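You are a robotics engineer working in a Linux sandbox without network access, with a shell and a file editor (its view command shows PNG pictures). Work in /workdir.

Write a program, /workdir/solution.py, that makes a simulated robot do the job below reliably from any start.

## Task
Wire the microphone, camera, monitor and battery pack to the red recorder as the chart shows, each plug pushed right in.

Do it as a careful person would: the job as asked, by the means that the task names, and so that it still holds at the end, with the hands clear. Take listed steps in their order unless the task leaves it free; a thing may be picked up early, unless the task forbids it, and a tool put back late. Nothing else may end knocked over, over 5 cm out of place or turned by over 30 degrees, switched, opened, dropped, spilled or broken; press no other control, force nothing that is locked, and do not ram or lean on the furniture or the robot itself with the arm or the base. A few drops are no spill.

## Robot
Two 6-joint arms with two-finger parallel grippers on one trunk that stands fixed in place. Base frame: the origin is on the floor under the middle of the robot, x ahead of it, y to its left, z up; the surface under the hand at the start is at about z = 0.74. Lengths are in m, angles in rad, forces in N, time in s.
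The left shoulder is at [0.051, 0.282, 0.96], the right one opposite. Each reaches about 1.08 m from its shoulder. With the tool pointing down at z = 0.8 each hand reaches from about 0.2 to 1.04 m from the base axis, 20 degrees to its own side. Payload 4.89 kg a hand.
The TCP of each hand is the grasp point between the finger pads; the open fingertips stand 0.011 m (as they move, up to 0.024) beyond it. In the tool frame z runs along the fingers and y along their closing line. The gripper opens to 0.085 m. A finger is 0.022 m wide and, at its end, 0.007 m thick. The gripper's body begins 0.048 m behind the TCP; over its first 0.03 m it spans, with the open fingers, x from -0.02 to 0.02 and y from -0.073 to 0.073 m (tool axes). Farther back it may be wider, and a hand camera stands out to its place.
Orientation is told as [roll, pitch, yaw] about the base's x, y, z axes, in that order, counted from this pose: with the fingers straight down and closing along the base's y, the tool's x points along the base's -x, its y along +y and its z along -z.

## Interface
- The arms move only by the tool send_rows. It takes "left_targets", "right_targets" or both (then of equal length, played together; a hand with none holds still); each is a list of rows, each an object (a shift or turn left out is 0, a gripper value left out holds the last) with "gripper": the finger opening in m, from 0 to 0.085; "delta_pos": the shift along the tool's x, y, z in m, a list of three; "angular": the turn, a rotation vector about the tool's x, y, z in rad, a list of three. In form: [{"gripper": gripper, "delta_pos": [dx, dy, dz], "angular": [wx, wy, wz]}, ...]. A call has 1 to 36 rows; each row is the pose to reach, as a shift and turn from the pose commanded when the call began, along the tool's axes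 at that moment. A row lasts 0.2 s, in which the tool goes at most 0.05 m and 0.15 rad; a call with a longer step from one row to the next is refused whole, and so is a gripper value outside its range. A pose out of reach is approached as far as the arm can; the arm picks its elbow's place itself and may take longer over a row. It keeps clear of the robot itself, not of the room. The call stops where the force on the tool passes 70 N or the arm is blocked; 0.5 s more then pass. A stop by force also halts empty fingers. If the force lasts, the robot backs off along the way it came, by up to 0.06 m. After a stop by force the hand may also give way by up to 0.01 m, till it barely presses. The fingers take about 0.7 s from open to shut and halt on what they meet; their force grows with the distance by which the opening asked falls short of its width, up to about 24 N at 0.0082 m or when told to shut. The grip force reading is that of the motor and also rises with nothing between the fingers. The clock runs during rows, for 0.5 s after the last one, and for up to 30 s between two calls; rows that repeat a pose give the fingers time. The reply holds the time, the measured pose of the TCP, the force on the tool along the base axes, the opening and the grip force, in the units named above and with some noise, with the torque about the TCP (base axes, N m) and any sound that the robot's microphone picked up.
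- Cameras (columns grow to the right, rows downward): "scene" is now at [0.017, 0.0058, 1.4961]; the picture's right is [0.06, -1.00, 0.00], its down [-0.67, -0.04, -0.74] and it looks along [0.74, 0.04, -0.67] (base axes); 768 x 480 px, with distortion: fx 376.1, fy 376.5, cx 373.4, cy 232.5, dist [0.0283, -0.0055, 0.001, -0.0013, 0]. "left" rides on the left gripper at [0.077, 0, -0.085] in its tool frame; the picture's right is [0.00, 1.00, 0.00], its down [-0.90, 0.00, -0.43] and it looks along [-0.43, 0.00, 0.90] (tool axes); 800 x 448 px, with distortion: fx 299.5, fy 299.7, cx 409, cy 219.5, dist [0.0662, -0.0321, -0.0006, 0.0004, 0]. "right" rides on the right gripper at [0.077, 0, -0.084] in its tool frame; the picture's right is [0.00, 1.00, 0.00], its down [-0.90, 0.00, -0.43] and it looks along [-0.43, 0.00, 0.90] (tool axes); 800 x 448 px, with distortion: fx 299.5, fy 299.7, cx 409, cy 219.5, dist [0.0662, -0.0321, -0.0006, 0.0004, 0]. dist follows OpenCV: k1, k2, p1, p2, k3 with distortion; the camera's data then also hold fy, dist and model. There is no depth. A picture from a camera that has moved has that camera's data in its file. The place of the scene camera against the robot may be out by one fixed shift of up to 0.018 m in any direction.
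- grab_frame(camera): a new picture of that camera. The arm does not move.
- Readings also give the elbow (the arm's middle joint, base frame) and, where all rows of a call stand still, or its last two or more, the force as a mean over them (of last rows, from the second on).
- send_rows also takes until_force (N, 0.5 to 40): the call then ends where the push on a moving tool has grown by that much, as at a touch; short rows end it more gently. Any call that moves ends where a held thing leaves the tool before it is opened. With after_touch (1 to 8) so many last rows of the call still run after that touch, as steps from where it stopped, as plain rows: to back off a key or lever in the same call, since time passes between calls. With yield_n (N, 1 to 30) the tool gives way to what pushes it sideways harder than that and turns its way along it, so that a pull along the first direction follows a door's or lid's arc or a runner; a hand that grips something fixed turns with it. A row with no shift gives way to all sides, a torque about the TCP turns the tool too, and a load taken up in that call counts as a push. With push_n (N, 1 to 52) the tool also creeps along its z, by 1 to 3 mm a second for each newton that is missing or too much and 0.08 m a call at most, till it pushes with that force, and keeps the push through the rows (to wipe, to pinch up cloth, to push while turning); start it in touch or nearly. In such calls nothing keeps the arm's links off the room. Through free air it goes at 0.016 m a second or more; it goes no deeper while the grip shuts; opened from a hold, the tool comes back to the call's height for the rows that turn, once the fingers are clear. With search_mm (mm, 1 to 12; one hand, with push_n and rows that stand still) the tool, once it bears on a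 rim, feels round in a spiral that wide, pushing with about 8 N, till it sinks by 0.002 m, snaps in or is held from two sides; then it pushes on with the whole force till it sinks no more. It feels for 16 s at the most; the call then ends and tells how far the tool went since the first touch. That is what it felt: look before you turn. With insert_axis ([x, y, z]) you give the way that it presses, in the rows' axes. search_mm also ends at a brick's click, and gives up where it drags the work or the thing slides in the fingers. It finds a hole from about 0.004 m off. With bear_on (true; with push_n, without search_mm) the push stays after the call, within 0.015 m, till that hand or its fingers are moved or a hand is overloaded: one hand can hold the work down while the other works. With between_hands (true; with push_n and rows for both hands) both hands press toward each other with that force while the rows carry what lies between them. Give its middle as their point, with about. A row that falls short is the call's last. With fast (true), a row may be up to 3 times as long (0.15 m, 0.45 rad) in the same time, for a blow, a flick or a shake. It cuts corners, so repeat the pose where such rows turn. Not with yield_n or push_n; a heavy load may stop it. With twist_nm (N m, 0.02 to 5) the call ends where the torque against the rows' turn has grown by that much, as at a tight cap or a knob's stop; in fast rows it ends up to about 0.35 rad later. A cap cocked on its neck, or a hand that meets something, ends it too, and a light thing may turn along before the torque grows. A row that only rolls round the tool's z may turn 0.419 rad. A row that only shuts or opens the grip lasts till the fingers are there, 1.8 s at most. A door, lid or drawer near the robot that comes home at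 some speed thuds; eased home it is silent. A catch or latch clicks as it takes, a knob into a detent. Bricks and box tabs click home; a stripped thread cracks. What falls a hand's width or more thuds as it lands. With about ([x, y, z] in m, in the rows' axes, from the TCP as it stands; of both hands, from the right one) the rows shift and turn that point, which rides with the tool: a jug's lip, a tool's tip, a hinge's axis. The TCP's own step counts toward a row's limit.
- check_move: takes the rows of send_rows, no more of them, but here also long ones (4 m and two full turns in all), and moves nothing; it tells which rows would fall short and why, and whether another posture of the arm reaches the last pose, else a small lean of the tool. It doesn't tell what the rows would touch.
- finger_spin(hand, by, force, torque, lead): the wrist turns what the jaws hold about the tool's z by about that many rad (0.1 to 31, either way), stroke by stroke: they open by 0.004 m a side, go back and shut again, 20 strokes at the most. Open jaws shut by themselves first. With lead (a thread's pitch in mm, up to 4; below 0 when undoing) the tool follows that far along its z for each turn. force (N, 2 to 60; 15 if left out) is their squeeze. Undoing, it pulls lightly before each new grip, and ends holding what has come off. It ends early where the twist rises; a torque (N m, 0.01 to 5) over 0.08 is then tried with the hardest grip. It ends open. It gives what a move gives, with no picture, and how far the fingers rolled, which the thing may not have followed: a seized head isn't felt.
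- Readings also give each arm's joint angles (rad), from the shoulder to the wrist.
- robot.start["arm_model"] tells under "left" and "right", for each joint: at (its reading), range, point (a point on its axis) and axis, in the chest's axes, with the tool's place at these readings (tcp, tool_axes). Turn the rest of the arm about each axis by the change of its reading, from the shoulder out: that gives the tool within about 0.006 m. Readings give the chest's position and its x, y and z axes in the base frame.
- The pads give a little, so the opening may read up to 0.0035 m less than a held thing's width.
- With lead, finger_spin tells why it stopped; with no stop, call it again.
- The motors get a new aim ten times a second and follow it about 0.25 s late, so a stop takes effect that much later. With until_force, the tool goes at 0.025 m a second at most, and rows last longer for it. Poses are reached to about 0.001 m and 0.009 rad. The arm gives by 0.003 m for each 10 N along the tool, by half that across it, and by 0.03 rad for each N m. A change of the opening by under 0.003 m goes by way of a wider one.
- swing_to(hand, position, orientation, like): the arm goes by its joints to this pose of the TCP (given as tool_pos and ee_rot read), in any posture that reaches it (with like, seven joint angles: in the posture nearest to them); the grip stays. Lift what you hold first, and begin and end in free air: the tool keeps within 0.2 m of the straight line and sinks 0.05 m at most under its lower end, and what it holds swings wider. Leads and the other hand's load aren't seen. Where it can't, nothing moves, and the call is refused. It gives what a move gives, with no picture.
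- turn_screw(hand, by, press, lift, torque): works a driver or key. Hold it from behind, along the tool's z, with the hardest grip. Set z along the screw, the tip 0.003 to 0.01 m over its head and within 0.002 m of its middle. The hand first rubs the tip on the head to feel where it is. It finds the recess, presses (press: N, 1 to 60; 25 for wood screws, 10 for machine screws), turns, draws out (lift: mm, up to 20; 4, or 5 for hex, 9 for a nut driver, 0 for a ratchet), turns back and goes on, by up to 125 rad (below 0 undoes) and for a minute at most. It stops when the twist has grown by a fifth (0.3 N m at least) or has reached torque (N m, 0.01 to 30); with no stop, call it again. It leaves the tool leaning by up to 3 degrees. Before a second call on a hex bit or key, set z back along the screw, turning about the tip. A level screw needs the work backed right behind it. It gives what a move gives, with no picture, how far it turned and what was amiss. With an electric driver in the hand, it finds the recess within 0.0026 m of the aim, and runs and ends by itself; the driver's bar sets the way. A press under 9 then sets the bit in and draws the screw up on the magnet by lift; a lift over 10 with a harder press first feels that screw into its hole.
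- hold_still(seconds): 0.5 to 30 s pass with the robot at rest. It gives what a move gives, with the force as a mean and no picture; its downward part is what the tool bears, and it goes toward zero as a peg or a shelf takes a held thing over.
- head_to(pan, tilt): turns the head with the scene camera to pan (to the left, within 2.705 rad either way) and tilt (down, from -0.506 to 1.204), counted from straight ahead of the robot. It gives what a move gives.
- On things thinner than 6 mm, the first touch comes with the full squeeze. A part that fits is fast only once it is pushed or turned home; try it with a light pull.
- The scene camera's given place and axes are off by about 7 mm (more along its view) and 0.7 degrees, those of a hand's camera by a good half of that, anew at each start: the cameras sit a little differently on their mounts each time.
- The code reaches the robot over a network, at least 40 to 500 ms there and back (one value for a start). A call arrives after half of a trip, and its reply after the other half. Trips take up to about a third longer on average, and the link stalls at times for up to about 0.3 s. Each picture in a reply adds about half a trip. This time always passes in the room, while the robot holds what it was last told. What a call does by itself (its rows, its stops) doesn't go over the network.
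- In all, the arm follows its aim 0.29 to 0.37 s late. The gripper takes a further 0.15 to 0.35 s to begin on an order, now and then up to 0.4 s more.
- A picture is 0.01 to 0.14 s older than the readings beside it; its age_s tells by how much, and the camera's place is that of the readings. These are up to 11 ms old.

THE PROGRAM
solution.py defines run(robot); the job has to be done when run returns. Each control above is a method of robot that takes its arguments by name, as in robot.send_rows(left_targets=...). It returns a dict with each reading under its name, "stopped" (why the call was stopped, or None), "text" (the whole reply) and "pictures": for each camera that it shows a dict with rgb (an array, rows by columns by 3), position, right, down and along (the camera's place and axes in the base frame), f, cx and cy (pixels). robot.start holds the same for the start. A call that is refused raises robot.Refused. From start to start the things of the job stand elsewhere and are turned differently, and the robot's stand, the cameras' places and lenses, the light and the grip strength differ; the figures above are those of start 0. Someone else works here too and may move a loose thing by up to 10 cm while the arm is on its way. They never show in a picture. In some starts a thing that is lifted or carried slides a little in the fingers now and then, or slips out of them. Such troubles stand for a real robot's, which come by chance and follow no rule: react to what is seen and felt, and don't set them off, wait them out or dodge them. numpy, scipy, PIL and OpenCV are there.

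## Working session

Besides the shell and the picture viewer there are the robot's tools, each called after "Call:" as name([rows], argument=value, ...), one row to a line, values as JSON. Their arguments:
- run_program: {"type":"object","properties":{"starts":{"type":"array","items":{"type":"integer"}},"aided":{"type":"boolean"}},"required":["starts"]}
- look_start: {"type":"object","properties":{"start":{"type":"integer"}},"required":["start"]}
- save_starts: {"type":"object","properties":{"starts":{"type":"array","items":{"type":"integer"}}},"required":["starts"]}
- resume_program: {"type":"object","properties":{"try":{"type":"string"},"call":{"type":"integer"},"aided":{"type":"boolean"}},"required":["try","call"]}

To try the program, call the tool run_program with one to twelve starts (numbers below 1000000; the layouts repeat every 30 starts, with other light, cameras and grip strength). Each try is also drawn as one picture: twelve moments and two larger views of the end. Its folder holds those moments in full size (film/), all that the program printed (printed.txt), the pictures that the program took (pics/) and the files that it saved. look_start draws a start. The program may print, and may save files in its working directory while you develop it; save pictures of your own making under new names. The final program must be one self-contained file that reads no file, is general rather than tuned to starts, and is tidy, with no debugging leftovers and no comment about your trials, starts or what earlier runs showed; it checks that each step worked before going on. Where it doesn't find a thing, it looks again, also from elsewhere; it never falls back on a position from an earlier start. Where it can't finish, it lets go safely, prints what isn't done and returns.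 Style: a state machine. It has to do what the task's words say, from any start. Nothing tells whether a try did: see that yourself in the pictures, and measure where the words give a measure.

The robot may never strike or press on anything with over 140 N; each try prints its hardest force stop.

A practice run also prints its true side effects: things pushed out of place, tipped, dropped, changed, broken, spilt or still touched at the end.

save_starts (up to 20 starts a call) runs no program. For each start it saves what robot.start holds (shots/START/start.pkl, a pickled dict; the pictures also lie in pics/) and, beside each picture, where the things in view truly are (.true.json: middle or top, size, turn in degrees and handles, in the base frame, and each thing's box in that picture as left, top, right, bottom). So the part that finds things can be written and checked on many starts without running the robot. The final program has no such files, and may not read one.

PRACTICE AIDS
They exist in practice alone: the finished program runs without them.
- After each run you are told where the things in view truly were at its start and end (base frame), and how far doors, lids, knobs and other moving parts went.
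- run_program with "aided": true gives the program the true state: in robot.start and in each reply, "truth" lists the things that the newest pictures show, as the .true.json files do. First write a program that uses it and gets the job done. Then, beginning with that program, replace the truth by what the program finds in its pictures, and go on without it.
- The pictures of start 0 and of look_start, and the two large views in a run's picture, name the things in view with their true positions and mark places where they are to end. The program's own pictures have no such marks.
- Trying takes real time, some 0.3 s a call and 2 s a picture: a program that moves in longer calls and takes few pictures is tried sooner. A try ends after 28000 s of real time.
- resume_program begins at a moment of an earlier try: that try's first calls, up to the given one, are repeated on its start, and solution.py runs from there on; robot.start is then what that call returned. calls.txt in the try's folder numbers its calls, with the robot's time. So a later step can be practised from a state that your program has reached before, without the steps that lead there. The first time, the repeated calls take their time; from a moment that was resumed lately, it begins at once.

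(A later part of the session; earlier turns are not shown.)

```bash
cd /workdir; cat src/h_job.py
```

```text
# ------------------------------------------------------------ the state machine

# Poses for taking pictures, given as PARK is.
SURVEY = [(0.68, 0.28, 1.02, 0, 0, 0), (0.78, 0.20, 1.0, 0, 0, 75), (0.80, 0.14, 1.0, -25, 0, 0),
          (0.87, 0.24, 1.0, 0, -25, -35), (0.82, 0.32, 1.0, 0, 0, -80), (0.66, 0.32, 1.0, 0, 22, -20)]
# These are counted from the chart's foot.
LOOKS = [(-0.18, 0.22, 1.01, -20, 5, 20), (-0.06, 0.30, 1.01, -5, -30, -85),
         (-0.30, 0.17, 1.02, -10, -25, -5)]
MORE_LOOKS = [(-0.04, 0.17, 1.0, -25, -30, -80), (-0.17, 0.36, 1.0, 0, -10, -50),
              (-0.27, 0.15, 1.0, -5, -15, -15)]
SETBACKS = 40      # troubles and shifts of plugs, in all
TROUBLES = 12      # in a row
SNAG_TRIES = 3
PULL_LIMIT, SQUEEZE = 30, 14   # in N
LIFT = 0.016


def expect(stopped):
    if stopped:
        raise Trouble(f"a move was stopped: {stopped}")


class Job:
    """Each state is a method that does one step, checks it and returns the next state."""

    def __init__(self, robot):
        self.arms, self.rng = Arms(robot), np.random.default_rng(0)
        self.mounts = self.scene = self.move = self.snag = None
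        self.snags, self.snag_tries = [], {}
        self.held = {}        # by hand, the move whose plug is in its fingers
        self.history = []     # the moves that put no plug into its socket
        self.setbacks = 0
        self.troubles = 0     # since the last move that went well

    def run(self):
        state = self.survey
        while state and self.setbacks < SETBACKS + 4 and self.troubles < TROUBLES:
            try:
                state = state()
            except Trouble as trouble:
                print(f"{state.__name__}: {trouble}")
                self.setbacks += 1
                self.troubles += 1
                state = self.recover
        missing = self.scene.open_sockets() if self.scene else SOCKETS
        print("Not done: " + ", ".join(map(str, missing)) if missing else "All four leads are wired.")

    # ---- looking

    def arm(self, hand):
        return arm_at(hand, self.arms.pose(hand), hand_balls(self.arms.opening(hand)))

    def view(self, hand):
        pose = self.arms.pose(hand)
        view = View(hand, self.arms.picture(hand), pose, self.arms.opening(hand),
                    np.vstack([arm_at(hand, pose, np.zeros((0, 4))), self.arm(OTHER[hand])]))
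        return view.calibrate(self.mounts[hand]) if self.mounts else view

    def tour(self, stations, origin=(0, 0, 0)):
        """Take both hands through poses high over the table, with a picture at each."""
        views = []
        for hand in HANDS:
            self.shut(hand)
        for values in stations:
            aside = self.rng.uniform((-0.04, -0.02, 0), (0, 0.02, 0.02)) * (self.troubles > 1)
            paths = {hand: straight_path(self.arms.pose(hand), station(hand, values, origin + aside))
                     for hand in HANDS}
            expect(self.arms.follow(paths, settle=1))
            views += [self.view(hand) for hand in HANDS]
        return views

    def read_leads(self, views):
        """Find the leads in the views; a pop that no empty socket explains puts all plugs in doubt."""
        scene, sights = self.scene, [Sight(view, self.scene.room) for view in views]
        if scene.update(sights, self.arms.pops) < self.arms.pops:
            scene.doubted = list(scene.plugged)
        self.arms.pops = 0
        self.snags = [] if scene.plugged else [*device_snags(scene), *chart_snags(scene, sights)]

    # ---- moving

    def obstacles(self, hand, colour=None, plug=None):
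        return self.scene.obstacles(self.arm(OTHER[hand]), colour, plug)

    def travel(self, hand, goal, tool, obstacles, opening=None, tether=None):
        """Go by a clear route; close to cables go by feel, and turn back if one catches."""
        arms = self.arms
        path = find_route(hand, arms.pose(hand), goal, tool, obstacles, self.rng, tether)
        if path is None:
            raise Trouble(f"no clear way for the {hand} hand")
        wary = maximum_filter1d(obstacles.cable_clearance(*arm_balls(hand, path, tool)[:2]) < 0.005, 13)
        cuts = np.unique(np.r_[0, np.flatnonzero(np.diff(wary)), len(wary) - 1])
        for first, last in zip(cuts, cuts[1:]):
            feel = {"until_force": min(4 + 2 * self.troubles, 20)} if wary[last] else {}
            stopped = arms.follow({hand: path[first:last + 1]}, opening, settle=1, **feel)
            if stopped:
                reached = first + np.argmin(distance(path.p[first:last + 1], arms.pose(hand).p))
                arms.follow({hand: path[max(reached, 1)::-1]}, pace=0.7)
                expect(stopped)

    def travel_empty(self, hand, goal):
        if distance(self.arms.pose(hand).p, goal.p) > 0.01:
            self.travel(hand, goal, hand_balls(self.arms.opening(hand)), self.obstacles(hand))

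    def carry(self, move, goal):
        kind, other_end = LEADS[move.colour], self.scene.other_end(move.colour, move.plug)
        slack = max(kind.length - 0.08, *(distance(end.p + FINGERTIP * end.R[:, 2], other_end)
                                          for end in (goal, self.arms.pose(move.hand))))
        self.travel(move.hand, goal, carrying(move.grasp, kind),
                    self.obstacles(move.hand, move.colour), tether=(other_end, slack))
        self.check_hold(move)

    def shut(self, hand):
        """Close an empty hand."""
        if self.arms.opening(hand) > 0.002 and self.arms.grip(hand, 0.0) > 0.003:
            self.arms.grip(hand, 0.05)
            raise Trouble(f"the {hand} hand is not empty")

    def back_off(self, hand):
        """Draw an empty hand back along its fingers as far as there is room; by feel, once clear of a plug."""
        pose = self.arms.pose(hand)
        poses = pose.shifted(-np.outer(np.arange(0, 0.061, 0.01), pose.R[:, 2]))
        centres, radii, room = arm_balls(hand, poses, body_balls(self.arms.opening(hand)))
        gap = self.obstacles(hand).clearance(centres, radii)
        free = np.cumprod((room >= min(room[0], 0.003)) & (gap >= min(gap[0], 0.005) - 0.001))
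        self.arms.line(hand, poses[min(free.sum() - 1, 3)], pace=0.4)
        if free.sum() > 4:
            self.arms.line(hand, poses[free.sum() - 1], until_force=4 + 2 * self.troubles)

    def withdraw(self, hand):
        """Take an empty hand up to where it begins to look."""
        if self.arms.pose(hand).p[2] < 0.99:
            self.back_off(hand)
        self.travel_empty(hand, station(hand, LOOKS[0], level(self.scene.room.chart.p)))

    # ---- handling a plug

    def check_hold(self, move):
        if self.arms.opening(move.hand) < min(move.grasp.width, THICK) - 0.004:
            raise Trouble(f"the {move.colour} plug is not in the fingers")

    def reach_for(self, move):
        """Bring the open fingers before the plug, and see that it still lies there."""
        hand, grasp = move.hand, move.grasp
        self.travel(hand, grasp.tool.shifted(-STAND_OFF * grasp.tool.R[:, 2]), hand_balls(grasp.opening),
                    self.obstacles(hand, move.colour, move.plug), grasp.opening)
        plug = confirm_plug(Sight(self.view(hand), self.scene.room), move.colour, move.plug)
        if plug is None and not any(move.likeness(earlier) for earlier in self.history[-1:]):
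            raise Trouble(f"the {move.colour} plug is not where it was seen")
        if plug and grasp.width > CABLE:
            grasp.tool, move.plug = plug @ move.plug.inverse() @ grasp.tool, plug

    def close_on(self, move):
        """Put the fingers round the plug and close them."""
        arms, hand, grasp = self.arms, move.hand, move.grasp
        along = grasp.tool.R[:, 2]
        expect(arms.line_exactly(hand, grasp.tool.shifted(-0.02 * along)))
        arms.line(hand, grasp.tool, until_force=5, settle=1)
        if distance(arms.pose(hand).p, grasp.tool.p) > 0.004:
            raise Trouble("the fingers met something on their way to the plug")
        shallow = abs(grasp.roll) > 0.2 or grasp.width == CABLE
        if shallow:
            arms.grip(hand, grasp.width + 0.005)
            arms.shift(hand, -0.006 * UP, until_force=3)
        self.held[hand] = move
        for _ in range(2):
            if arms.grip(hand, 0.0) < grasp.width + 0.0007 or not shallow:
                break
            arms.grip(hand, arms.opening(hand) + 0.0035)
            arms.shift(hand, 0.005 * along, until_force=5)
        else:
            arms.grip(hand, 0.0)
        self.check_hold(move)
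        if arms.opening(hand) > LEADS[move.colour].width + 0.005:
            raise Trouble(f"the fingers hold more than the {move.colour} plug")
        grasp.held = Pose((arms.pose(hand).inverse() @ move.plug).p * [1, 0, 1], grasp.held.R)

    def learn_seat(self, move):
        """Tell from the opening how a flat plug sits in the fingers."""
        grasp, width = move.grasp, self.arms.opening(move.hand)
        flat = LEADS[move.colour].width
        if abs(width - grasp.width) > 0.005:
            grasp.held = Pose(grasp.held.p, grasp.held.R @ turn(UP, np.pi / 2))
            grasp.width = flat + THICK - grasp.width
            cost, move.spin = plan_insertion(move.hand, grasp, move.socket, self.scene.room,
                                             self.obstacles(move.hand, move.colour),
                                             self.scene.other_end(move.colour, move.plug))
            if cost > 30:
                raise Trouble(f"the {move.colour} plug sits the wrong way in the fingers")
        elif grasp.width == flat:
            askew = np.clip((width - flat) / 0.0063, 0, abs(grasp.roll)) * np.sign(grasp.roll)
            grasp.held = Pose(grasp.held.p, grasp.held.R @ turn(UP, -askew))

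    def tool_for_socket(self, height):
        move = self.move
        return (self.scene.room.seated(move.socket, move.spin) @ move.grasp.held.inverse()).shifted(height * UP)

    def put_down(self, move, goal):
        self.carry(move, goal.shifted(0.02 * UP))
        self.arms.line(move.hand, goal, until_force=4)

    def release(self, hand):
        move = self.held.pop(hand)
        self.arms.grip(hand, max(self.arms.opening(hand), move.grasp.width) + 0.01)
        self.scene.guess_lead(move)

    # ---- handling a caught lead

    def plan_haul(self, hand, way, other_arm):
        """The grasp on a caught lead's plug that serves best for taking it along a way."""
        scene, colour, plug = self.scene, self.snag.colour, self.snag.ends[hand]
        haul = Haul(hand, scene.room.chart, way, scene.obstacles(other_arm, colour))
        grasps = scene.grasps(hand, colour, plug, self.arm(OTHER[hand]), 90, FOR_SHIFTING)
        moves = [Move(hand, colour, plug, grasps[k], grasps.cost[k]) for k in np.argsort(grasps.cost)[:150:2]]
        for move in moves:
            move.cost += 0.4 * haul.plan(move)[0] + 3 * sum(move.likeness(earlier) for earlier in self.history)
        if least_cost(moves) > HOPELESS:
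            raise Trouble(f"the caught {colour} lead is out of reach")
        return cheapest(moves)

    def chart_hold(self, pulling_arm):
        """Where the free hand can hold the chart, clear of the way that the other hand will take."""
        chart, hand = self.scene.room.chart, self.snag.hand
        way = np.insert(way_points(chart, hand, self.snag.peeling(chart)[0])[0], 3, 0.01, axis=1)
        return plan_hold(OTHER[hand], chart, self.scene.obstacles(np.vstack([pulling_arm, way])))

    def drag(self, move, way, caught=np.inf):
        """Take a held plug along a way in short steps, until it runs free beyond a caught length."""
        arms, hand, chart = self.arms, move.hand, self.scene.room.chart
        haul = Haul(hand, chart, way, self.obstacles(hand, move.colour))
        for pose, place in zip(haul.plan(move)[1], haul.places):
            expect(arms.line(hand, pose, pace=0.35))
            self.check_hold(move)
            if arms.force(hand) > PULL_LIMIT:
                raise Trouble(f"the {move.colour} lead is stuck fast")
            if np.hypot(*chart.local(place)[1:]) > caught + 0.05 and arms.force(hand) < 2.5:
                break

    def move_both(self, step, opening=None):
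        """Take both hands slowly from their poses to what a function makes of each."""
        poses = {hand: self.arms.pose(hand) for hand in HANDS}
        paths = {hand: straight_path(pose, step(hand, pose)) for hand, pose in poses.items()}
        return self.arms.follow(paths, opening, pace=0.15)

    # ---- the states

    def survey(self):
        """Calibrate the cameras and find the devices, the chart and the leads."""
        self.mounts = self.scene = None
        views = self.tour(SURVEY)
        self.mounts, features = find_mounts(views)
        views = [view.calibrate(self.mounts[view.hand]) for view in views]
        devices = {name: locate(views, name, on_table(0.83, -0.03, -np.pi / 2), (0.55, 0.2))
                   for name in FACE}
        self.scene = Scene(Room(find_chart(views, features, devices["recorder"]), devices))
        self.read_leads(views)
        return self.choose if self.scene.all_seen() else self.look

    def look(self):
        """Find the devices, the cables and the loose plugs as they are now."""
        room, views = self.scene.room, []
        for stations in (LOOKS, MORE_LOOKS):
            views += self.tour(stations, level(room.chart.p))
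            for name, pose in room.devices.items():
                room.devices[name] = locate(views, name, pose, (0.13, 0.13))
            self.read_leads(views)
            if self.scene.all_seen():
                break
        return self.choose

    def choose(self):
        """Pick the next plug, the hand for it and the way to hold it."""
        scene = self.scene
        self.move = self.snag = None
        if self.setbacks >= SETBACKS:
            return self.finish
        while scene.doubted and not self.move:
            socket = scene.doubted.pop()
            self.move = scene.plan_press(socket) if socket in scene.plugged else None
        if self.move:
            return self.press_again
        if not scene.open_sockets():
            return self.finish
        for snag in self.snags:
            tries = self.snag_tries.get((snag.colour, snag.thing), 0)
            if tries < SNAG_TRIES:
                self.snag, self.snag_tries[snag.colour, snag.thing] = snag, tries + 1
                return self.take_caught if snag.thing == "chart" else self.clasp_device
        self.move = scene.plan(self.history)
        return self.take

    def take(self):
        """Take the plug and lift it."""
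        move = self.move
        self.travel_empty(OTHER[move.hand], station(OTHER[move.hand], PARK))
        self.reach_for(move)
        self.close_on(move)
        expect(self.arms.shift(move.hand, 0.03 * UP, pace=0.4))
        self.check_hold(move)
        if not move.socket:
            return self.lay_down
        if LEADS[move.colour].flat:
            self.learn_seat(move)
        return self.aim

    def aim(self):
        """Carry the plug over its socket, and see from close by where the socket is."""
        move, room = self.move, self.scene.room
        name = move.socket.device
        self.carry(move, self.tool_for_socket(HOVER))
        pose, fit = find_device([self.view(move.hand)], name, room.devices[name], (0.13, 0.13))
        if fit > DEVICE_FIT:
            before, room.devices[name] = room.mouth(move.socket), pose
            if distance(room.mouth(move.socket).p, before.p) > 0.015:
                raise Trouble(f"the {name} has moved")
        return self.insert

    def insert(self):
        """Feel the plug into its socket and push until it snaps home."""
        arms, move = self.arms, self.move
        above = self.tool_for_socket(LEADS[move.colour].tip + 0.008)
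        for search in (4, 6):
            expect(arms.line_exactly(move.hand, above, pace=0.6))
            for push in (16, 20):
                if arms.feel_down(move.hand, push, search):
                    self.scene.plugged[move.socket] = move.spin
                    return self.let_go
                self.check_hold(move)
            pops = arms.pops
            arms.shift(move.hand, (above.p[2] + 0.005 - arms.pose(move.hand).p[2]) * UP, pace=0.3)
            arms.pops = pops
        raise Trouble(f"the {move.socket} did not go in")

    def press_again(self):
        """Take hold of a plug that may have come loose in its socket, and push it home."""
        move = self.move
        self.travel_empty(OTHER[move.hand], station(OTHER[move.hand], PARK))
        self.reach_for(move)
        self.close_on(move)
        if self.arms.feel_down(move.hand, 16, 2):
            self.scene.doubted = []
        return self.let_go

    def lay_down(self):
        """Put the held plug on the table at the spot that was chosen for it."""
        move = self.move
        self.put_down(move, laying(move.grasp, move.plug, move.spot))
        self.history.append(move)
        self.setbacks += 1
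        return self.let_go

    def let_go(self):
        """Open the fingers and draw the hand back and up."""
        hand, self.move, self.troubles = self.move.hand, None, 0
        self.release(hand)
        self.withdraw(hand)
        return self.survey if self.snag else self.look

    def take_caught(self):
        """Take the plug by which a lead is to be drawn out from under the chart."""
        hand, other = self.snag.hand, OTHER[self.snag.hand]
        self.travel_empty(other, station(other, PARK))
        holding_arm = arm_at(other, self.chart_hold(parked_arm(hand)), hand_balls(0))
        self.move = move = self.plan_haul(hand, self.snag.peeling(self.scene.room.chart)[0], holding_arm)
        move.spot = spot_before_chart(move, self.scene.room.chart, self.obstacles(hand, move.colour))
        self.reach_for(move)
        self.close_on(move)
        move.grasp.tool = self.arms.pose(hand).shifted(0.001 * UP)
        self.arms.line(hand, move.grasp.tool)
        return self.lead_round if self.snag.both_ends else self.hold_chart

    def lead_round(self):
        """While one hand anchors its end, the other works the far end out along the chart's foot."""
        arms, snag, chart = self.arms, self.snag, self.scene.room.chart
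        hand = OTHER[snag.hand]
        far = self.plan_haul(hand, ALONG_FOOT, self.arm(snag.hand))
        self.reach_for(far)
        self.close_on(far)
        slack = abs(chart.local(self.move.plug.p)[0]) - CHART_WIDTH / 2 - 0.022
        arms.shift(snag.hand, SIDE[snag.hand] * slack * chart.R[:, 0], until_force=3)
        self.drag(far, ALONG_FOOT)
        self.release(hand)
        self.back_off(hand)
        return self.hold_chart

    def hold_chart(self):
        """Set the free hand's shut fingers on the chart, so that it stays where it is."""
        arms, hand = self.arms, OTHER[self.snag.hand]
        hold = self.chart_hold(self.arm(self.snag.hand))
        along = hold.R[:, 2]
        self.travel_empty(hand, hold.shifted(-0.04 * along))
        self.shut(hand)
        if not arms.line(hand, hold.shifted(0.012 * along), until_force=6) and arms.force(hand) < 2:
            raise Trouble("the chart was not felt")
        return self.draw_out

    def draw_out(self):
        """Peel the lead out from under the chart, which the other hand holds."""
        move, other = self.move, OTHER[self.move.hand]
        self.arms.line(move.hand, move.grasp.tool, pace=0.4)
        self.drag(move, *self.snag.peeling(self.scene.room.chart))
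        if self.arms.force(move.hand) > 4:
            raise Trouble(f"the {move.colour} lead is still caught")
        self.snag_tries[move.colour, "chart"] = SNAG_TRIES
        self.scene.cables[move.colour] = np.zeros((0, 3))
        self.back_off(other)
        self.travel_empty(other, station(other, PARK))
        return self.lay_down

    def clasp_device(self):
        """Squeeze the device that stands on a lead between the fingertips of both hands."""
        arms, name = self.arms, self.snag.thing
        place = self.scene.room.devices[name]
        inward = {hand: SIDE[hand] * place.R[:, 0] for hand in HANDS}
        for hand in HANDS:
            tool = place @ plan_clasp(hand, self.scene, name, (place, clear_place(self.scene, self.snag)),
                                      self.arm(OTHER[hand]))
            beside = tool.shifted(-0.004 * inward[hand])
            self.travel(hand, beside.shifted(-0.04 * tool.R[:, 2]), hand_balls(CLASP), self.obstacles(hand), CLASP)
            expect(arms.line(hand, beside, until_force=6))
        for _ in range(14):
            expect(self.move_both(lambda hand, pose: pose.shifted(0.0012 * inward[hand])))
            if min(arms.force(hand) for hand in HANDS) > SQUEEZE:
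                return self.lift_off
        raise Trouble(f"the {name} was not felt")

    def lift_off(self):
        """Lift the clasped device off the lead and set it down clear of it."""
        devices, name = self.scene.room.devices, self.snag.thing
        goal = clear_place(self.scene, self.snag)
        expect(self.move_both(lambda hand, pose: pose.shifted(LIFT * UP)))
        expect(self.move_both(lambda hand, pose: goal @ devices[name].inverse() @ pose))
        devices[name] = goal
        expect(self.move_both(lambda hand, pose: pose.shifted(-LIFT * UP)))
        self.move_both(lambda hand, pose: pose.shifted(-0.008 * SIDE[hand] * goal.R[:, 0]), CLASP + 0.006)
        for hand in HANDS:
            self.withdraw(hand)
        return self.survey

    def recover(self):
        """After trouble: put back what is held, get clear and look anew."""
        arms = self.arms
        if self.move:
            self.history.append(self.move)
        self.move = None
        if not self.scene:
            return self.survey
        for hand, move in reversed(list(self.held.items())):
            if arms.opening(hand) > 0.002 and distance(arms.pose(hand).p, move.grasp.tool.p) > 0.005:
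                try:
                    self.put_down(move, move.grasp.tool)
                except Trouble:
                    arms.shift(hand, (TABLE - arms.pose(hand).p[2]) * UP, until_force=4)
            self.release(hand)
        for hand in sorted(HANDS, key=lambda hand: -arms.pose(hand).p[2]):
            self.withdraw(hand)
        return self.survey if self.snag else self.look

    def finish(self):
        """Take both hands clear; a plug that pops meanwhile is seen to."""
        for hand in HANDS:
            self.travel_empty(hand, station(hand, PARK))
        return self.look if self.arms.pops and self.setbacks < SETBACKS else None


def run(robot):
    Job(robot).run()
```

```bash
cd /workdir; cat src/b_arm.py src/c_route.py src/f_robot.py
```

```text
# ---------------------------------------------------------- the arms as solids

FINGERS_DOWN = np.diag([-1.0, 1.0, -1.0])
ARM_BASE = np.array([0.06, 0.42, 0.96])
UPPER_ARM, FOREARM, WRIST_OFFSET, WRIST_LINK, HAND_LENGTH = 0.425, 0.392, 0.134, 0.1, 0.242
FINGERTIP = 0.0235
ROLL_LIMIT = 2.88


def mirror(hand):
    return np.array([1.0, SIDE[hand], 1.0])


def tilted(hand, p, about_x, about_y, about_z):
    """A tool pose given in degrees for the left hand, mirrored for the right."""
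    R = Rotation.from_euler("zxy", [about_z, about_x, about_y], degrees=True).as_matrix()
    m = mirror(hand)
    return Pose(np.asarray(p) * m, R @ FINGERS_DOWN * np.outer(m, m))


class Posture:
    """The arm's links for a stack of tool places and tool directions."""

    def __init__(self, hand, p, z):
        self.m = mirror(hand)
        z = z * self.m
        wrist = p * self.m - HAND_LENGTH * z - ARM_BASE
        radius = np.maximum(np.hypot(wrist[:, 0], wrist[:, 1]), 0.2)
        swing = yaw_of(wrist) + np.arcsin(WRIST_OFFSET / radius)
        self.out = np.column_stack([np.cos(swing), np.sin(swing), 0 * swing])
        self.across = np.cross(UP, self.out)
        self.z, self.wrist = z, wrist
        self.neutral_x = unit(np.cross(self.across, z))
        self.link = wrist + WRIST_LINK * self.neutral_x
        x, height = np.sum(self.link * self.out, 1), self.link[:, 2]
        self.span = np.hypot(x, height)
        cos_bend = (self.span ** 2 - UPPER_ARM ** 2 - FOREARM ** 2) / (2 * UPPER_ARM * FOREARM)
        bend = np.arccos(np.clip(cos_bend, -1, 1))
        lift = np.arctan2(x, height) - np.arctan2(FOREARM * np.sin(bend),
                                                  UPPER_ARM + FOREARM * np.cos(bend))
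        self.elbow = UPPER_ARM * (np.sin(lift)[:, None] * self.out + np.cos(lift)[:, None] * UP)
        # Room, in m, left to the stretched and folded elbow and to the straight wrist.
        self.room = np.minimum.reduce([UPPER_ARM + FOREARM - 0.004 - self.span, self.span - 0.25,
                                       0.2 * (0.92 - np.abs(np.sum(z * self.across, 1)))])

    def roll_of(self, R):
        x = R[..., 0] * self.m
        return np.arctan2(np.sum(x * np.cross(self.z, self.neutral_x), 1),
                          np.sum(x * self.neutral_x, 1))

    def axes_at(self, roll):
        x = (np.cos(roll)[:, None] * self.neutral_x
             + np.sin(roll)[:, None] * np.cross(self.z, self.neutral_x))
        return frame(self.z * self.m, x * self.m)

    def balls(self):
        """Centres and radii of balls that cover the links up to the wrist."""
        across, link = self.across, self.link
        fore_end = link + 0.127 * across
        balls = [(t * self.elbow - 0.138 * across, 0.065) for t in (0.7, 1.0)]
        balls += [(self.elbow, 0.07)]
        balls += [(self.elbow + t * (fore_end - self.elbow), 0.05) for t in np.linspace(0.2, 1, 7)]
        balls += [(link + t * across, 0.046) for t in (0.15, 0.065, 0.0)]
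        balls += [(link + t * self.neutral_x, 0.045) for t in (0.025, -0.05)]
        centres = np.stack([centre for centre, _ in balls], 1)
        return (centres + ARM_BASE) * self.m, np.array([radius for _, radius in balls])


def hand_balls(opening):
    """Balls (x, y, z, radius) that cover the gripper, in tool axes."""
    half = opening / 2
    finger = [(x, half + y, z, r) for x in (-0.006, 0.006)
              for y, z, r in ((0.003, 0.019, 0.005), (0.005, 0.008, 0.007), (0.006, -0.004, 0.007))]
    finger += [(0, 0.6 * half + 0.018, -0.022, 0.016), (0, 0.4 * half + 0.030, -0.046, 0.019),
               (0, 0.048, -0.070, 0.020)]
    body = [(0, 0, -0.062, 0.026), (0, 0, -0.09, 0.038), (-0.036, 0, -0.102, 0.022)]
    body += [(0, 0, z, 0.043) for z in np.linspace(-0.125, -0.275, 5)]
    camera = [(0.082, 0, -0.100, 0.021), (0.056, 0, -0.114, 0.014)]
    return np.array(finger + [(x, -y, z, r) for x, y, z, r in finger] + body + camera)


def finger_balls(opening):
    return hand_balls(opening)[np.r_[0:6, 9:15]]


def body_balls(opening):
    return np.delete(hand_balls(opening), np.r_[0:6, 9:15], 0)


def plug_balls(kind):
    """Balls that cover a plug, in its axes: z toward the tip, y across its width."""
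    side = (kind.width - THICK) / 2
    balls = [(0, y, z, 0.0068) for y in {-side, side} for z in (-0.009, 0, 0.009)]
    return np.array(balls + [(0, 0, BODY / 2 + kind.tip - 0.003, 0.003), (0, 0, -0.021, 0.004)])


def placed(pose, balls):
    return np.column_stack([pose.points(balls[:, :3]), balls[:, 3]])


def arm_balls(hand, poses, tool):
    """Centres and radii of the balls on tool and arm, and the room left to the joints."""
    posture = Posture(hand, poses.p, poses.R[..., 2])
    centres, radii = posture.balls()
    room = np.minimum(posture.room, 0.1 * (ROLL_LIMIT - np.abs(posture.roll_of(poses.R))))
    return (np.concatenate([poses.points(tool[:, :3]), centres], 1),
            np.concatenate([tool[:, 3], radii]), room)


def arm_at(hand, pose, tool):
    centres, radii, _ = arm_balls(hand, stack([pose]), tool)
    return np.column_stack([centres[0], radii])


# ------------------------------------------------------- obstacles and routes

ROW_SHIFT, ROW_TURN = 0.045, 0.14


def box(pose, low, high):
    low, high = np.array(low, float), np.array(high, float)
    return Pose(pose.points([(low + high) / 2])[0], pose.R), (high - low) / 2


def box_distance(solid, points):
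    pose, half = solid
    beyond = np.abs(pose.local(points)) - half
    x, y, z = np.moveaxis(beyond, -1, 0)
    return np.sqrt(np.maximum(beyond, 0) ** 2 @ np.ones(3)) + np.minimum(np.maximum(np.maximum(x, y), z), 0)


def device_boxes(name, pose):
    return [box(pose, (u0, v0, 0), (u1, v1, top)) for u0, u1, v0, v1, top in SOLIDS[name]]


def chart_panel(chart):
    """Axes on the chart's face, at its foot: x to the right, y up the slope, z outward."""
    return chart @ Pose(np.zeros(3), turn(AHEAD, np.pi / 2 - CHART_LEAN))


def chart_boxes(chart):
    half = CHART_WIDTH / 2
    return [box(chart_panel(chart), (-half, 0, -0.06), (half, CHART_SLOPE, 0)),
            box(chart, (-half, 0.11, 0), (half, CHART_DEPTH, 0.19))]


class Obstacles:
    """The table, hard boxes and balls, and places on cables, which give way."""

    def __init__(self, boxes, balls=(), cables=()):
        self.boxes, self.balls = boxes, np.reshape(balls, (-1, 4))
        self.ball_tree = cKDTree(self.balls[:, :3])
        self.cable_tree = cKDTree(np.reshape(cables, (-1, 3)))

    def clearance(self, centres, radii, table=True):
        """Least distance of each set of balls to anything hard."""
        gap, nearest = self.ball_tree.query(centres, distance_upper_bound=0.22)
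        gap -= np.append(self.balls[:, 3], 0)[nearest]
        for solid in self.boxes:
            gap = np.minimum(gap, box_distance(solid, centres))
        if table:
            gap = np.minimum(gap, centres[..., 2] - TABLE)
        return (gap - radii).min(-1)

    def cable_clearance(self, centres, radii):
        gap, _ = self.cable_tree.query(centres, eps=0.05, distance_upper_bound=0.09)
        return (gap - radii).min(-1)


def nearness(gap, scale):
    """A cost that is 1 at a touch and grows e-fold for each scale nearer."""
    return np.exp(np.minimum(-gap / scale, 10))


def pressing(gap, scale):
    """A cost that fades before a touch and grows by 1 for each scale beyond it."""
    return np.logaddexp(0, -gap / scale)


def to_coordinates(hand, pose):
    """Place, lean from the vertical and wrist roll: straight lines in these suit the arm."""
    one = stack([pose])
    z = pose.R[:, 2]
    lean = z[:2] * np.arccos(np.clip(-z[2], -1, 1)) / max(np.hypot(*z[:2]), 1e-9)
    return np.r_[pose.p, lean, Posture(hand, one.p, one.R[..., 2]).roll_of(one.R)]


def leaning_direction(leans):
    """Directions that lean from straight down by some angles ahead and to the left."""
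    size = np.linalg.norm(leans, axis=1)
    return np.column_stack([leans * np.sinc(size / np.pi)[:, None], -np.cos(size)])


def from_coordinates(hand, c):
    return Pose(c[:, :3], Posture(hand, c[:, :3], leaning_direction(c[:, 3:5])).axes_at(c[:, 5]))


def along_corners(corners, steps):
    t = np.linspace(0, 1, steps, endpoint=False)[:, None]
    legs = corners[..., :-1, None, :] + t * np.diff(corners, axis=-2)[..., None, :]
    return np.concatenate([legs.reshape(*corners.shape[:-2], -1, 6), corners[..., -1:, :]], -2)


def rows_between(poses):
    """The share of a row that each step of a path takes."""
    return np.maximum(np.linalg.norm(np.diff(poses.p, axis=-2), axis=-1) / ROW_SHIFT,
                      angle_between(poses.R[..., 1:, :, :], poses.R[..., :-1, :, :]) / ROW_TURN)


def find_route(hand, start, goal, tool, obstacles, rng, tether=None):
    """A dense path of tool poses that is short and keeps well clear, or None.

    A tether (place, length) keeps the fingertips within a cable's length of a place.
    """
    a, b = to_coordinates(hand, start), to_coordinates(hand, goal)
    centres, radii, room = arm_balls(hand, stack([start, goal]), tool)
    least_gap = min(0.004, obstacles.clearance(centres, radii).min() - 0.001)
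    least_room = min(0, room[0] - 0.001)

    def judge(vias, steps):
        ends = np.broadcast_to(a, (len(vias), 1, 6)), np.broadcast_to(b, (len(vias), 1, 6))
        c = along_corners(np.concatenate([ends[0], vias, ends[1]], 1), steps)
        poses = from_coordinates(hand, c.reshape(-1, 6))
        centres, radii, room = arm_balls(hand, poses, tool)
        gap = obstacles.clearance(centres, radii)
        barred = (gap < least_gap) | (room < least_room)
        pain = 40 * nearness(gap, 0.008) + 30 * nearness(room, 0.002) + 200 * barred
        pain += 30 * pressing(obstacles.cable_clearance(centres, radii), 0.01)
        if tether:
            tips = poses.p + FINGERTIP * poses.R[..., 2]
            pain += 3000 * np.maximum(distance(tips, tether[0]) - tether[1], 0)
        shape = c.shape[:2]
        poses = Pose(poses.p.reshape(*shape, 3), poses.R.reshape(*shape, 3, 3))
        pain = pain.reshape(shape)
        cost = np.sum(rows_between(poses) * (1 + np.maximum(pain[:, 1:], pain[:, :-1])), 1)
        return cost, barred.reshape(shape).any(1), poses

    def ways_out(end, pose, other):
        back, rise, share = rng.uniform(0, (0.14, 0.2, 0.4), (70, 3)).T[..., None] * (
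            rng.random((3, 70, 1)) < 0.7)
        return end + np.r_[UP, 0, 0, 0] * rise - np.r_[pose.R[:, 2], 0, 0, 0] * back + share * (other - end)

    spread = np.array([0.04, 0.04, 0.04, 0.2, 0.2, 0.2]) + 0.1 * np.abs(b - a)
    for _ in range(3):
        vias = np.stack([ways_out(a, start, b), ways_out(b, goal, a)], 1)
        for size in (1, 0.8, 0.5, 0.3):
            best = vias[np.argsort(judge(vias, 11)[0])[:6]]
            steps = size * spread * rng.standard_normal((36, 2, 6)) * (rng.random((36, 2, 6)) < 0.5)
            vias = np.concatenate([best, np.tile(best, (6, 1, 1)) + steps])
        cost, barred, paths = judge(vias[np.argsort(judge(vias, 11)[0])[:4]], 60)
        if not barred.all():
            return paths[np.argmin(np.where(barred, np.inf, cost))]
    return None


def straight_path(*corners):
    """A dense path through poses, straight from each to the next."""
    t = np.linspace(0, 1, 41)
    legs = []
    for a, b in zip(corners, corners[1:]):
        rotation = Rotation.from_matrix(a.R.T @ b.R).as_rotvec()
        legs.append(Pose(a.p + t[:, None] * (b.p - a.p), a.R @ turn(rotation, t)))
    return stack(legs)


# -------------------------------------------------------------------- the robot

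class Arms:
    """Moves the hands along paths in the base frame, and keeps the readings and sounds."""

    def __init__(self, robot):
        self.robot, self.reading = robot, robot.start
        self.snaps = self.pops = 0   # a plug snaps as it goes home and pops as it comes loose

    def listen(self, reply):
        heard = str(reply.get("heard"))
        self.snaps += heard.count("snap")
        self.pops += heard.count("pop")
        return reply

    def picture(self, hand):
        return self.listen(self.robot.grab_frame(camera=hand))["pictures"][hand]

    def pose(self, hand):
        R = Rotation.from_euler("xyz", self.reading[f"{hand}_ee_rot"]).as_matrix() @ FINGERS_DOWN
        return Pose(np.array(self.reading[f"{hand}_tool_pos"], float), R)

    def opening(self, hand):
        return self.reading[f"{hand}_gripper_width"]

    def force(self, hand):
        return np.linalg.norm(self.reading[f"{hand}_ft_force"])

    def send(self, rows, **options):
        targets = {f"{hand}_targets": hand_rows for hand, hand_rows in rows.items()}
        try:
            self.reading = self.listen(self.robot.send_rows(**targets, **options))
        except self.robot.Refused as refusal:
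            raise Trouble(f"a move was refused: {refusal}") from refusal
        return self.reading["stopped"]

    def rows_to(self, hand, poses, opening):
        steps = self.pose(hand).inverse() @ poses
        rows = [{"delta_pos": p.tolist(), "angular": w.tolist()}
                for p, w in zip(steps.p, Rotation.from_matrix(steps.R).as_rotvec())]
        return rows if opening is None else [dict(row, gripper=opening) for row in rows]

    def follow(self, paths, opening=None, pace=1.0, settle=0, **options):
        """Play dense paths, one a hand; returns why the move stopped, or None."""
        progress = {hand: np.r_[0, np.cumsum(rows_between(path))] for hand, path in paths.items()}
        count = max(1, int(np.ceil(max(s[-1] for s in progress.values()) / pace / 0.93)))
        shares = np.minimum(np.arange(1, count + settle + 1) / count, 1)
        for part in np.array_split(shares, int(np.ceil(len(shares) / 36))):
            poses = {hand: path_at(path, progress[hand], part) for hand, path in paths.items()}
            stopped = self.send({hand: self.rows_to(hand, poses[hand], opening) for hand in paths},
                                **options)
            if stopped:
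                return stopped
            for hand in paths:
                here, goal = self.pose(hand), poses[hand][-1]
                if distance(here.p, goal.p) > 0.015 or angle_between(here.R, goal.R) > 0.1:
                    return f"the {hand} hand fell short"
        return None

    def line(self, hand, *goals, **options):
        return self.follow({hand: straight_path(self.pose(hand), *goals)}, **options)

    def line_exactly(self, hand, goal, **options):
        """A straight move, followed up until the readings agree with the goal."""
        stopped = self.line(hand, goal, settle=1, **options)
        for _ in range(2):
            if stopped or distance(self.pose(hand).p, goal.p) < 0.0008:
                break
            stopped = self.line(hand, goal, settle=1)
        return stopped

    def grip(self, hand, opening):
        self.send({hand: [{"gripper": opening}]})
        return self.opening(hand)

    def shift(self, hand, step, **options):
        return self.line(hand, self.pose(hand).shifted(step), **options)

    def feel_down(self, hand, push, search):
        """Press what is held straight down, feeling round for a hole; tells whether it snapped in."""
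        snaps = self.snaps
        self.send({hand: [{}] * 5}, push_n=push, search_mm=search,
                  insert_axis=(self.pose(hand).R.T @ -UP).tolist())
        return self.snaps > snaps


def path_at(path, progress, shares):
    index = np.interp(shares * progress[-1], progress + 1e-9 * np.arange(len(progress)),
                      np.arange(len(progress)))
    index[shares >= 1] = len(progress) - 1
    low = np.minimum(index.astype(int), len(progress) - 2)
    t = index - low
    a, b = path[low], path[low + 1]
    rotation = Rotation.from_matrix(np.swapaxes(a.R, 1, 2) @ b.R).as_rotvec()
    return Pose(a.p + t[:, None] * (b.p - a.p), a.R @ turn(rotation, t))
```

```bash
cd /workdir; cat src/g1_plan.py src/g2_scene.py
```

```text
# ----------------------------------------------------------------------- grasps

HOVER, STAND_OFF = 0.07, 0.035
HOPELESS = 100
# The pitch is the angle from the plug's axis to the fingers.  A plug that is to be
# wired must sit square in the pads, and the hand must clear the socket's device.
FOR_WIRING = dict(pitches=range(25, 96, 10), yaws=range(-20, 21, 10), rolls=range(-12, 13, 6), flips=(0, 1))
FOR_SHIFTING = dict(pitches=range(40, 131, 10), yaws=(-20, -10, 0, 10, 20),
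                    rolls=range(-30, 31, 6), flips=(0, 1))
FOR_PINCHING = dict(pitches=range(60, 121, 15), yaws=(-15, 0, 15), rolls=(-10, 0, 10), flips=(0, 1))


@dataclass
class Grasp:
    """One way, or a stack of ways, to take a plug."""
    tool: Pose      # where the fingers close
    held: Pose      # the plug in tool axes once the pads have squared it up
    width: float    # what the fingers close on
    opening: float  # of the fingers before that
    roll: float     # of the fingers about the plug, as they close
    cost: float

    def __getitem__(self, index):
        return Grasp(*(value[index] for value in vars(self).values()))

    def best(self):
        return self[np.argmin(self.cost)]


def fingertip_drop(R, opening):
    """How far the fingers' lowest corner lies below the middle between their ends."""
    return 0.011 * np.abs(R[..., 2, 0]) + (opening / 2 + 0.007) * np.abs(R[..., 2, 1])


def pose_cost(hand, poses, tool, obstacles):
    """A cost that is small where the hand is within reach and well clear of everything."""
    centres, radii, room = arm_balls(hand, poses, tool)
    gap = obstacles.clearance(centres, radii)
    return (4 * nearness(gap, 0.006) + 4 * nearness(room, 0.004) + HOPELESS * ((gap < 0) | (room < 0.002))
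            + 4 * pressing(obstacles.cable_clearance(centres, radii), 0.008))


def grasp_options(hand, plug, widths, obstacles, best_pitch, pitches, yaws, rolls, flips):
    """Grasps across a plug, whose widths are given along its y and its x."""
    quarter, *angles, flip = combinations(range(4), pitches, yaws, rolls, flips)
    sides = plug.R @ turn(UP, quarter * np.pi / 2)
    usable = (sides[:, 2, 0] > -0.3) & (np.abs(sides[:, 2, 1]) < 0.75)
    quarter, flip, sides = quarter[usable], flip[usable], sides[usable]
    pitch, yaw, roll = np.radians(angles)[:, usable]
    leaning = turn(LEFT, -pitch) @ turn(UP, flip * np.pi)
    R = sides @ turn(AHEAD, yaw) @ turn(UP, roll) @ leaning
    width = np.where(quarter % 2, widths[1], widths[0])
    opening = width + 0.009 + 0.002 * np.round((0.02 * np.abs(yaw) + 0.008 * np.abs(roll)) / 0.002)
    tips = plug.p + (sides @ np.column_stack([0.011 * np.abs(np.cos(pitch)) - 0.0055, 0 * pitch,
                                              0.003 * np.cos(pitch)])[..., None])[..., 0]
    lift = np.maximum(TABLE + 0.001 + fingertip_drop(R, opening) - tips[:, 2], 0)
    tool = Pose(tips + np.outer(lift, UP) - FINGERTIP * R[..., 2], R)
    centre = (tool.inverse() @ plug).p * [1, 0, 1]
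    held = Pose(centre, np.swapaxes(leaning, 1, 2) @ turn(UP, -quarter * np.pi / 2))
    cost = (np.abs(np.degrees(pitch) - best_pitch) / 12 + (yaw / 0.16) ** 2 + (roll / 0.13) ** 2
            + HOPELESS * (lift > 0.013) + flip)
    for size in np.unique(opening):
        these = opening == size
        fingers = np.vstack([finger_balls(size) - [0, 0, back, 0] for back in (0, 0.007, 0.02)])
        fingers = tool[these].points(fingers[:, :3]), fingers[:, 3]
        gap = obstacles.clearance(*fingers, table=False)
        cost[these] += 30 * nearness(gap, 0.0015) + HOPELESS * (gap < 0)
        cost[these] += 10 * ramp(obstacles.cable_clearance(*fingers), 0.0, -0.005)
        cost[these] += pose_cost(hand, tool[these], body_balls(size), obstacles)
        cost[these] += pose_cost(hand, tool[these].shifted(-STAND_OFF * R[these, :, 2]),
                                 hand_balls(size), obstacles) / 4
    return Grasp(tool, held, width, opening, roll, cost)


def pinch_options(hand, plug, cable, obstacles):
    """For each of some places on the cable behind a plug, the best grasp on the cable there."""
    grasps = [grasp_options(hand, place, (CABLE, CABLE), obstacles, 90, **FOR_PINCHING).best()
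              for place in trace_cable(cable, plug)]
    return [replace(grasp, held=grasp.tool.inverse() @ plug,
                    cost=grasp.cost + 6 + 50 * distance(grasp.tool.p, plug.p)) for grasp in grasps]


def carrying(grasp, kind):
    """Balls for the hand with a plug in it; one that is held by its cable dangles and gives way."""
    plug = [placed(grasp.held, plug_balls(kind))] if grasp.width > CABLE else []
    return np.vstack([hand_balls(grasp.width), *plug])


def wrist_roll(hand, poses):
    return Posture(hand, poses.p, poses.R[..., 2]).roll_of(poses.R)


def plan_insertion(hand, grasp, socket, room, obstacles, other_end):
    """The best way round for a held plug to sit in a socket: its cost and the plug's turn."""
    spins = np.radians((0, 180) if LEADS[socket.colour].flat else range(0, 360, 15))
    tool = room.seated(socket, spins) @ grasp.held.inverse()
    opening = grasp.width + 0.009
    fingers = tool.points(finger_balls(opening)[:, :3]), finger_balls(opening)[:, 3]
    cost = pose_cost(hand, tool, body_balls(opening), obstacles)
    cost += 4 * nearness(obstacles.clearance(*fingers), 0.002)
    cost += pose_cost(hand, tool.shifted(HOVER * UP), hand_balls(opening), obstacles) / 2
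    cost += 0.6 * np.abs(wrist_roll(hand, tool) - wrist_roll(hand, stack([grasp.tool])))
    # The cable should fall away from the hand, not over it.
    away = unit(level(other_end - room.mouth(socket).p))
    arches = other_end[2] > TABLE + 0.03
    cost += (12 if arches else 3) * ramp(-level(tool.R[..., 2]) @ away / 0.7, -0.5, 1) ** 2
    return cost.min(), spins[np.argmin(cost)]


def laying(grasp, plug, spots):
    """Tool poses that put a plug, taken with this grasp, down at the spots."""
    R = spots.R @ frame(plug.R[:, 2], UP + 1e-6 * AHEAD).T @ grasp.tool.R
    tool = Pose(spots.p - (R @ grasp.held.p[:, None])[..., 0], R)
    tips = tool.p + FINGERTIP * R[..., 2]
    lift = np.maximum(TABLE + 0.002 + fingertip_drop(R, grasp.opening) - tips[..., 2], 0.001)
    return tool.shifted(lift[..., None] * UP)


# --------------------------------------------------------------------- planning

# A pose of the left hand (x, y, z, then degrees about x, y and z); the right mirrors it.
PARK = (0.58, 0.36, 1.03, 0, 0, 0)


def station(hand, values, origin=(0, 0, 0)):
    return tilted(hand, values[:3], *values[3:]).shifted(origin)


def parked_arm(hand):
    return arm_at(hand, station(hand, PARK), hand_balls(0))


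@dataclass
class Move:
    """What a hand is to do with a plug: put it in a socket, or else lay it down at a spot."""
    hand: str
    colour: str
    plug: Pose
    grasp: Grasp
    cost: float = 0.0
    socket: Socket = None
    spin: float = 0.0
    spot: Pose = None

    def likeness(self, other):
        """0 for another plug or purpose, 1 for the same, and 2 if the grasp is the same too."""
        if (self.colour != other.colour or (self.socket is None) != (other.socket is None)
                or distance(self.plug.p, other.plug.p) > 0.12):
            return 0
        return 1 + int(angle_between(self.grasp.tool.R, other.grasp.tool.R) < 0.15)


def cheapest(moves):
    return min(moves, key=lambda move: move.cost, default=None)


def least_cost(moves):
    return min((move.cost for move in moves), default=np.inf)


@dataclass
class Scene:
    """What the last look showed, and which sockets have their plugs."""
    room: Room
    plugged: dict = field(default_factory=dict)   # by socket, the turn of its plug
    doubted: list = field(default_factory=list)   # sockets whose plugs may have come loose
    cables: dict = field(default_factory=dict)    # by colour, places on the lead
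    loose: dict = field(default_factory=dict)     # by colour, poses of the loose plugs

    def open_sockets(self, colour=None):
        return [socket for socket in SOCKETS
                if socket not in self.plugged and colour in (None, socket.colour)]

    def other_end(self, colour, plug):
        ends = [end for end in self.ends(colour) if distance(end, plug.p) > 0.012]
        return ends[0] if ends else plug.p - 0.3 * plug.R[:, 2]

    def obstacles(self, other_arm, colour=None, plug=None):
        """All that is in a hand's way, but for a colour's whole lead or the plug to be taken."""
        def counts(its_colour, places, reach):
            if its_colour != colour:
                return np.ones(np.shape(places)[:-1], bool)
            return distance(places, plug.p) > reach if plug else np.zeros(np.shape(places)[:-1], bool)

        balls = [other_arm + [0, 0, 0, 0.025]]
        stem = [(0, 0, z, CABLE / 2) for z in (-0.028, -0.036, -0.044)]
        for socket, spin in self.plugged.items():
            seated = self.room.seated(socket, spin)
            if not plug or distance(seated.p, plug.p) > 0.012:
                balls.append(placed(seated, np.vstack([plug_balls(LEADS[socket.colour]), stem])))
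        # Loose plugs may be brushed, as they slide aside.
        balls += [placed(other, plug_balls(LEADS[its_colour])) - [0, 0, 0, 0.003] for its_colour in LEADS
                  for other in self.loose[its_colour] if counts(its_colour, other.p, 0.012)]
        cables = np.vstack([places[counts(its_colour, places, 0.13)]
                            for its_colour, places in self.cables.items()])
        for end in itertools.chain(*map(self.ends, LEADS)):
            cables = cables[distance(cables, end) > 0.022]
        return Obstacles(self.room.boxes(), np.vstack(balls), cables)

    # ---- keeping up with what is seen

    def update(self, sights, pops):
        """Find the cables and loose plugs anew; gives how many plugs have left their sockets."""
        before = len(self.plugged)
        for colour, places in find_cables(sights, self.room).items():
            self.cables[colour] = places[places[:, 3] > 0.7, :3]
            filled = [socket for socket in WIRING[colour] if socket in self.plugged]
            empty = [socket for socket in filled if not self.shows_plug(socket)]
            for socket in set(filled) - set(empty):
                places = places[distance(places[:, :3], self.room.seated(socket).p) > 0.04]
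            wanted = 2 - len(filled)
            plugs = find_plugs(sights, colour, places, wanted + len(empty))
            if pops or len(plugs) > wanted:
                self.plugged = {key: spin for key, spin in self.plugged.items() if key not in empty}
            self.loose[colour] = plugs[:len(self.open_sockets(colour))]
            self.drop_strays(colour)
        return before - len(self.plugged)

    def ends(self, colour):
        seated = [self.room.seated(socket) for socket in WIRING[colour] if socket in self.plugged]
        return [plug.p for plug in seated + self.loose[colour]]

    def drop_strays(self, colour):
        """Forget specks, and places that the lead is too short to reach."""
        places = self.cables[colour]
        detour = sum(distance(places, end) for end in self.ends(colour))
        self.cables[colour] = places[(run_lengths(places) > 0.035) & (detour < LEADS[colour].length + 0.07)]

    def shows_plug(self, socket):
        """Whether a lead of the right colour is seen to rise from a socket."""
        x, y, z = (self.cables[socket.colour] - self.room.seated(socket).p).T
        return np.any((z > -0.005) & (z < 0.08) & (np.hypot(x, y) < 0.008 + 0.35 * z))

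    def all_seen(self):
        return all(len(self.loose[colour]) == len(self.open_sockets(colour)) for colour in LEADS)

    def guess_lead(self, move):
        """Until the next look, take a lead that was just moved to arch to its other end."""
        colour = move.colour
        self.cables[colour] = np.zeros((0, 3))
        if move.socket in self.plugged:
            others = [socket for socket in WIRING[colour] if socket != move.socket]
            a = self.room.seated(move.socket).p
            b = self.room.seated(others[0]).p if others[0] in self.plugged else self.other_end(colour, move.plug)
            far_share = 1 if others[0] in self.plugged else 0.2
            t, rise = combinations(np.linspace(0.05, 0.95, 40), (0.10, 0.15, 0.21))[..., None]
            self.cables[colour] = (a + t * t * (3 - 2 * t) * (b - a)
                                   + 3 * t * (1 - t) * (1 - t + t * far_share) * rise * UP)
        self.loose[colour] = []

    # ---- choosing the next move

    def tasks(self):
        """The open sockets in their order, each with the loose plug that is meant for it."""
        meant = {}
        for colour, (recorder, device) in WIRING.items():
            sockets, place = self.open_sockets(colour), self.room.mouth(device).p
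            plugs = sorted(self.loose[colour], key=lambda plug: -distance(plug.p, place))
            if len(plugs) < len(sockets):
                sockets = sorted(sockets, key=lambda socket: sum(
                    distance(plug.p, self.room.mouth(socket).p) for plug in plugs))
            meant.update(zip(sockets, plugs))
        return [(socket, meant[socket]) for socket in SOCKETS if socket in meant]

    def plan(self, history):
        """The first plug in the order that can be wired well, or else brought to where it can."""
        def priced(moves, delay):
            for move in moves:
                move.cost += delay + 3 * sum(move.likeness(earlier) ** 1.3 for earlier in history)
                move.cost += 7 * sum(bool(move.spot and earlier.spot) for earlier in history
                                     if earlier.colour == move.colour)
            return moves

        moves, waiting = [], self.open_sockets()
        flat_waits = any(socket.device == "recorder" and LEADS[socket.colour].flat for socket in waiting)
        for socket, plug in self.tasks():
            crowds = flat_waits and socket.device == "recorder" and not LEADS[socket.colour].flat
            delay = 8 * waiting.index(socket) + 15 * (socket.colour != waiting[0].colour) + 30 * crowds
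            if delay < least_cost(moves):
                moves += priced(self.plan_wiring(plug, socket), delay)
            if delay + 20 < least_cost(moves):
                moves += priced(self.plan_shifts(plug, socket), delay)
        if least_cost(moves) > 2 * HOPELESS:
            raise Trouble("no loose plug is seen within reach")
        return cheapest(moves)

    def grasps(self, hand, colour, plug, other_arm, best_pitch, options):
        return grasp_options(hand, plug, (LEADS[colour].width, THICK),
                             self.obstacles(other_arm, colour, plug), best_pitch, **options)

    def plan_wiring(self, plug, socket):
        """Moves that take a plug straight to its socket."""
        colour, moves = socket.colour, []
        for hand in HANDS:
            other_arm = parked_arm(OTHER[hand])
            grasps = self.grasps(hand, colour, plug, other_arm, 45, FOR_WIRING)
            obstacles, other_end = self.obstacles(other_arm, colour), self.other_end(colour, plug)
            insertions = {}
            for k in np.flatnonzero(grasps.cost < 50)[np.argsort(grasps.cost[grasps.cost < 50])]:
                grasp = grasps[k]
                way = tuple(grasp.held.R.round(2).flat)
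                if way not in insertions:
                    insertions[way] = plan_insertion(hand, grasp, socket, self.room, obstacles, other_end)
                cost, spin = insertions[way]
                if cost < HOPELESS:
                    moves.append(Move(hand, colour, plug, grasp, grasp.cost + cost, socket, spin))
        return moves

    def plan_press(self, socket):
        """A move that takes hold of a plug in its socket, to push it home again, or None."""
        plug = self.room.seated(socket, self.plugged[socket])
        grasps = {hand: self.grasps(hand, socket.colour, plug, parked_arm(OTHER[hand]), 45, FOR_WIRING).best()
                  for hand in HANDS}
        return cheapest(Move(hand, socket.colour, plug, grasp, grasp.cost, socket, self.plugged[socket])
                        for hand, grasp in grasps.items() if grasp.cost < 50)

    def plan_shifts(self, plug, socket):
        """Moves that lay a plug, taken by its body or its cable, where it can be wired from."""
        colour, moves = socket.colour, []
        for hand in HANDS:
            other_arm = parked_arm(OTHER[hand])
            grasps = [self.grasps(hand, colour, plug, other_arm, 80, FOR_SHIFTING).best()]
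            if grasps[0].cost > 8:
                grasps += pinch_options(hand, plug, self.cables[colour],
                                        self.obstacles(other_arm, colour, plug))
            moves += [Move(hand, colour, plug, grasp, grasp.cost) for grasp in grasps if grasp.cost < 60]
        moves = sorted(moves, key=lambda move: move.cost)[:2]
        for move in moves:
            cost, move.spot = self.best_spot(move, socket)
            move.cost = 12 + 0.7 * move.cost + cost
        return [move for move in moves if move.cost < HOPELESS]

    def best_spot(self, move, socket):
        """Where to lay a plug so that it is easy to wire from there, and the cost of doing both."""
        colour, plug, kind = move.colour, move.plug, LEADS[move.colour]
        around = self.obstacles(parked_arm(OTHER[move.hand]), colour)
        other_end = self.other_end(colour, plug)
        dx, dy, swing = combinations(np.arange(-0.2, 0.21, 0.02), np.arange(-0.21, 0.22, 0.03),
                                     np.radians(range(-100, 101, 20)))
        spots = Pose(np.column_stack([plug.p[0] + dx, plug.p[1] + dy, TABLE + THICK / 2 + 0 * dx]),
                     turn(UP, yaw_of(plug.R[:, 2]) + swing) @ frame(AHEAD, UP))
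        span = distance(spots.p, other_end)
        cost = 15 * np.hypot(dx, dy) + 0.5 * np.abs(swing)
        cost += HOPELESS * (distance(spots.p, plug.p) + 0.06 * np.abs(swing) < 0.025)
        # The cable is springy: the plug stays put if it points away from the other end, well out.
        cost += 3 * (1 - np.sum(spots.R[..., 2] * unit(level(spots.p - other_end)), 1))
        cost += 15 * np.maximum(0.7 * kind.length - span, 0)
        longest = distance(plug.p, other_end)
        if len(self.loose[colour]) == 2:
            cost += 100 * np.maximum(longest - 0.03 - span, 0)
            longest += 0.15
        cost += 200 * np.maximum(span - max(kind.length - 0.07, longest), 0)
        margin = spots.points([(0, 0, z) for z in (-0.04, -0.015, 0.015)]), 0.02
        cost += 4 * nearness(around.clearance(*margin, table=False), 0.006)
        cost += 2 * pressing(around.cable_clearance(*margin), 0.005)
        cost += HOPELESS * (np.abs(self.room.chart.local(spots.p)[:, 1] + 0.16) > 0.14)
        few = np.argsort(cost)[:400]
        spots, cost = spots[few], cost[few]
        body = body_balls(kind.width + 0.009)
        cost += pose_cost(move.hand, laying(move.grasp, plug, spots), body, around)
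        retake = spots @ Pose(np.array([0.019, 0, -0.0145]), turn(LEFT, -np.pi / 4))
        rough = np.minimum(*(pose_cost(hand, retake.shifted(0.015 * AHEAD), body,
                                       self.obstacles(parked_arm(OTHER[hand]), colour)) for hand in HANDS))
        few = np.argsort(cost + rough)[:6]
        others = [other for other in self.loose[colour] if distance(other.p, plug.p) > 0.012]
        later = replace(self, cables={**self.cables, colour: np.zeros((0, 3))},
                        loose={**self.loose, colour: others})
        totals = [cost[k] + min(least_cost(later.plan_wiring(spots[k], socket)), HOPELESS) for k in few]
        return min(totals), spots[few[np.argmin(totals)]]
```

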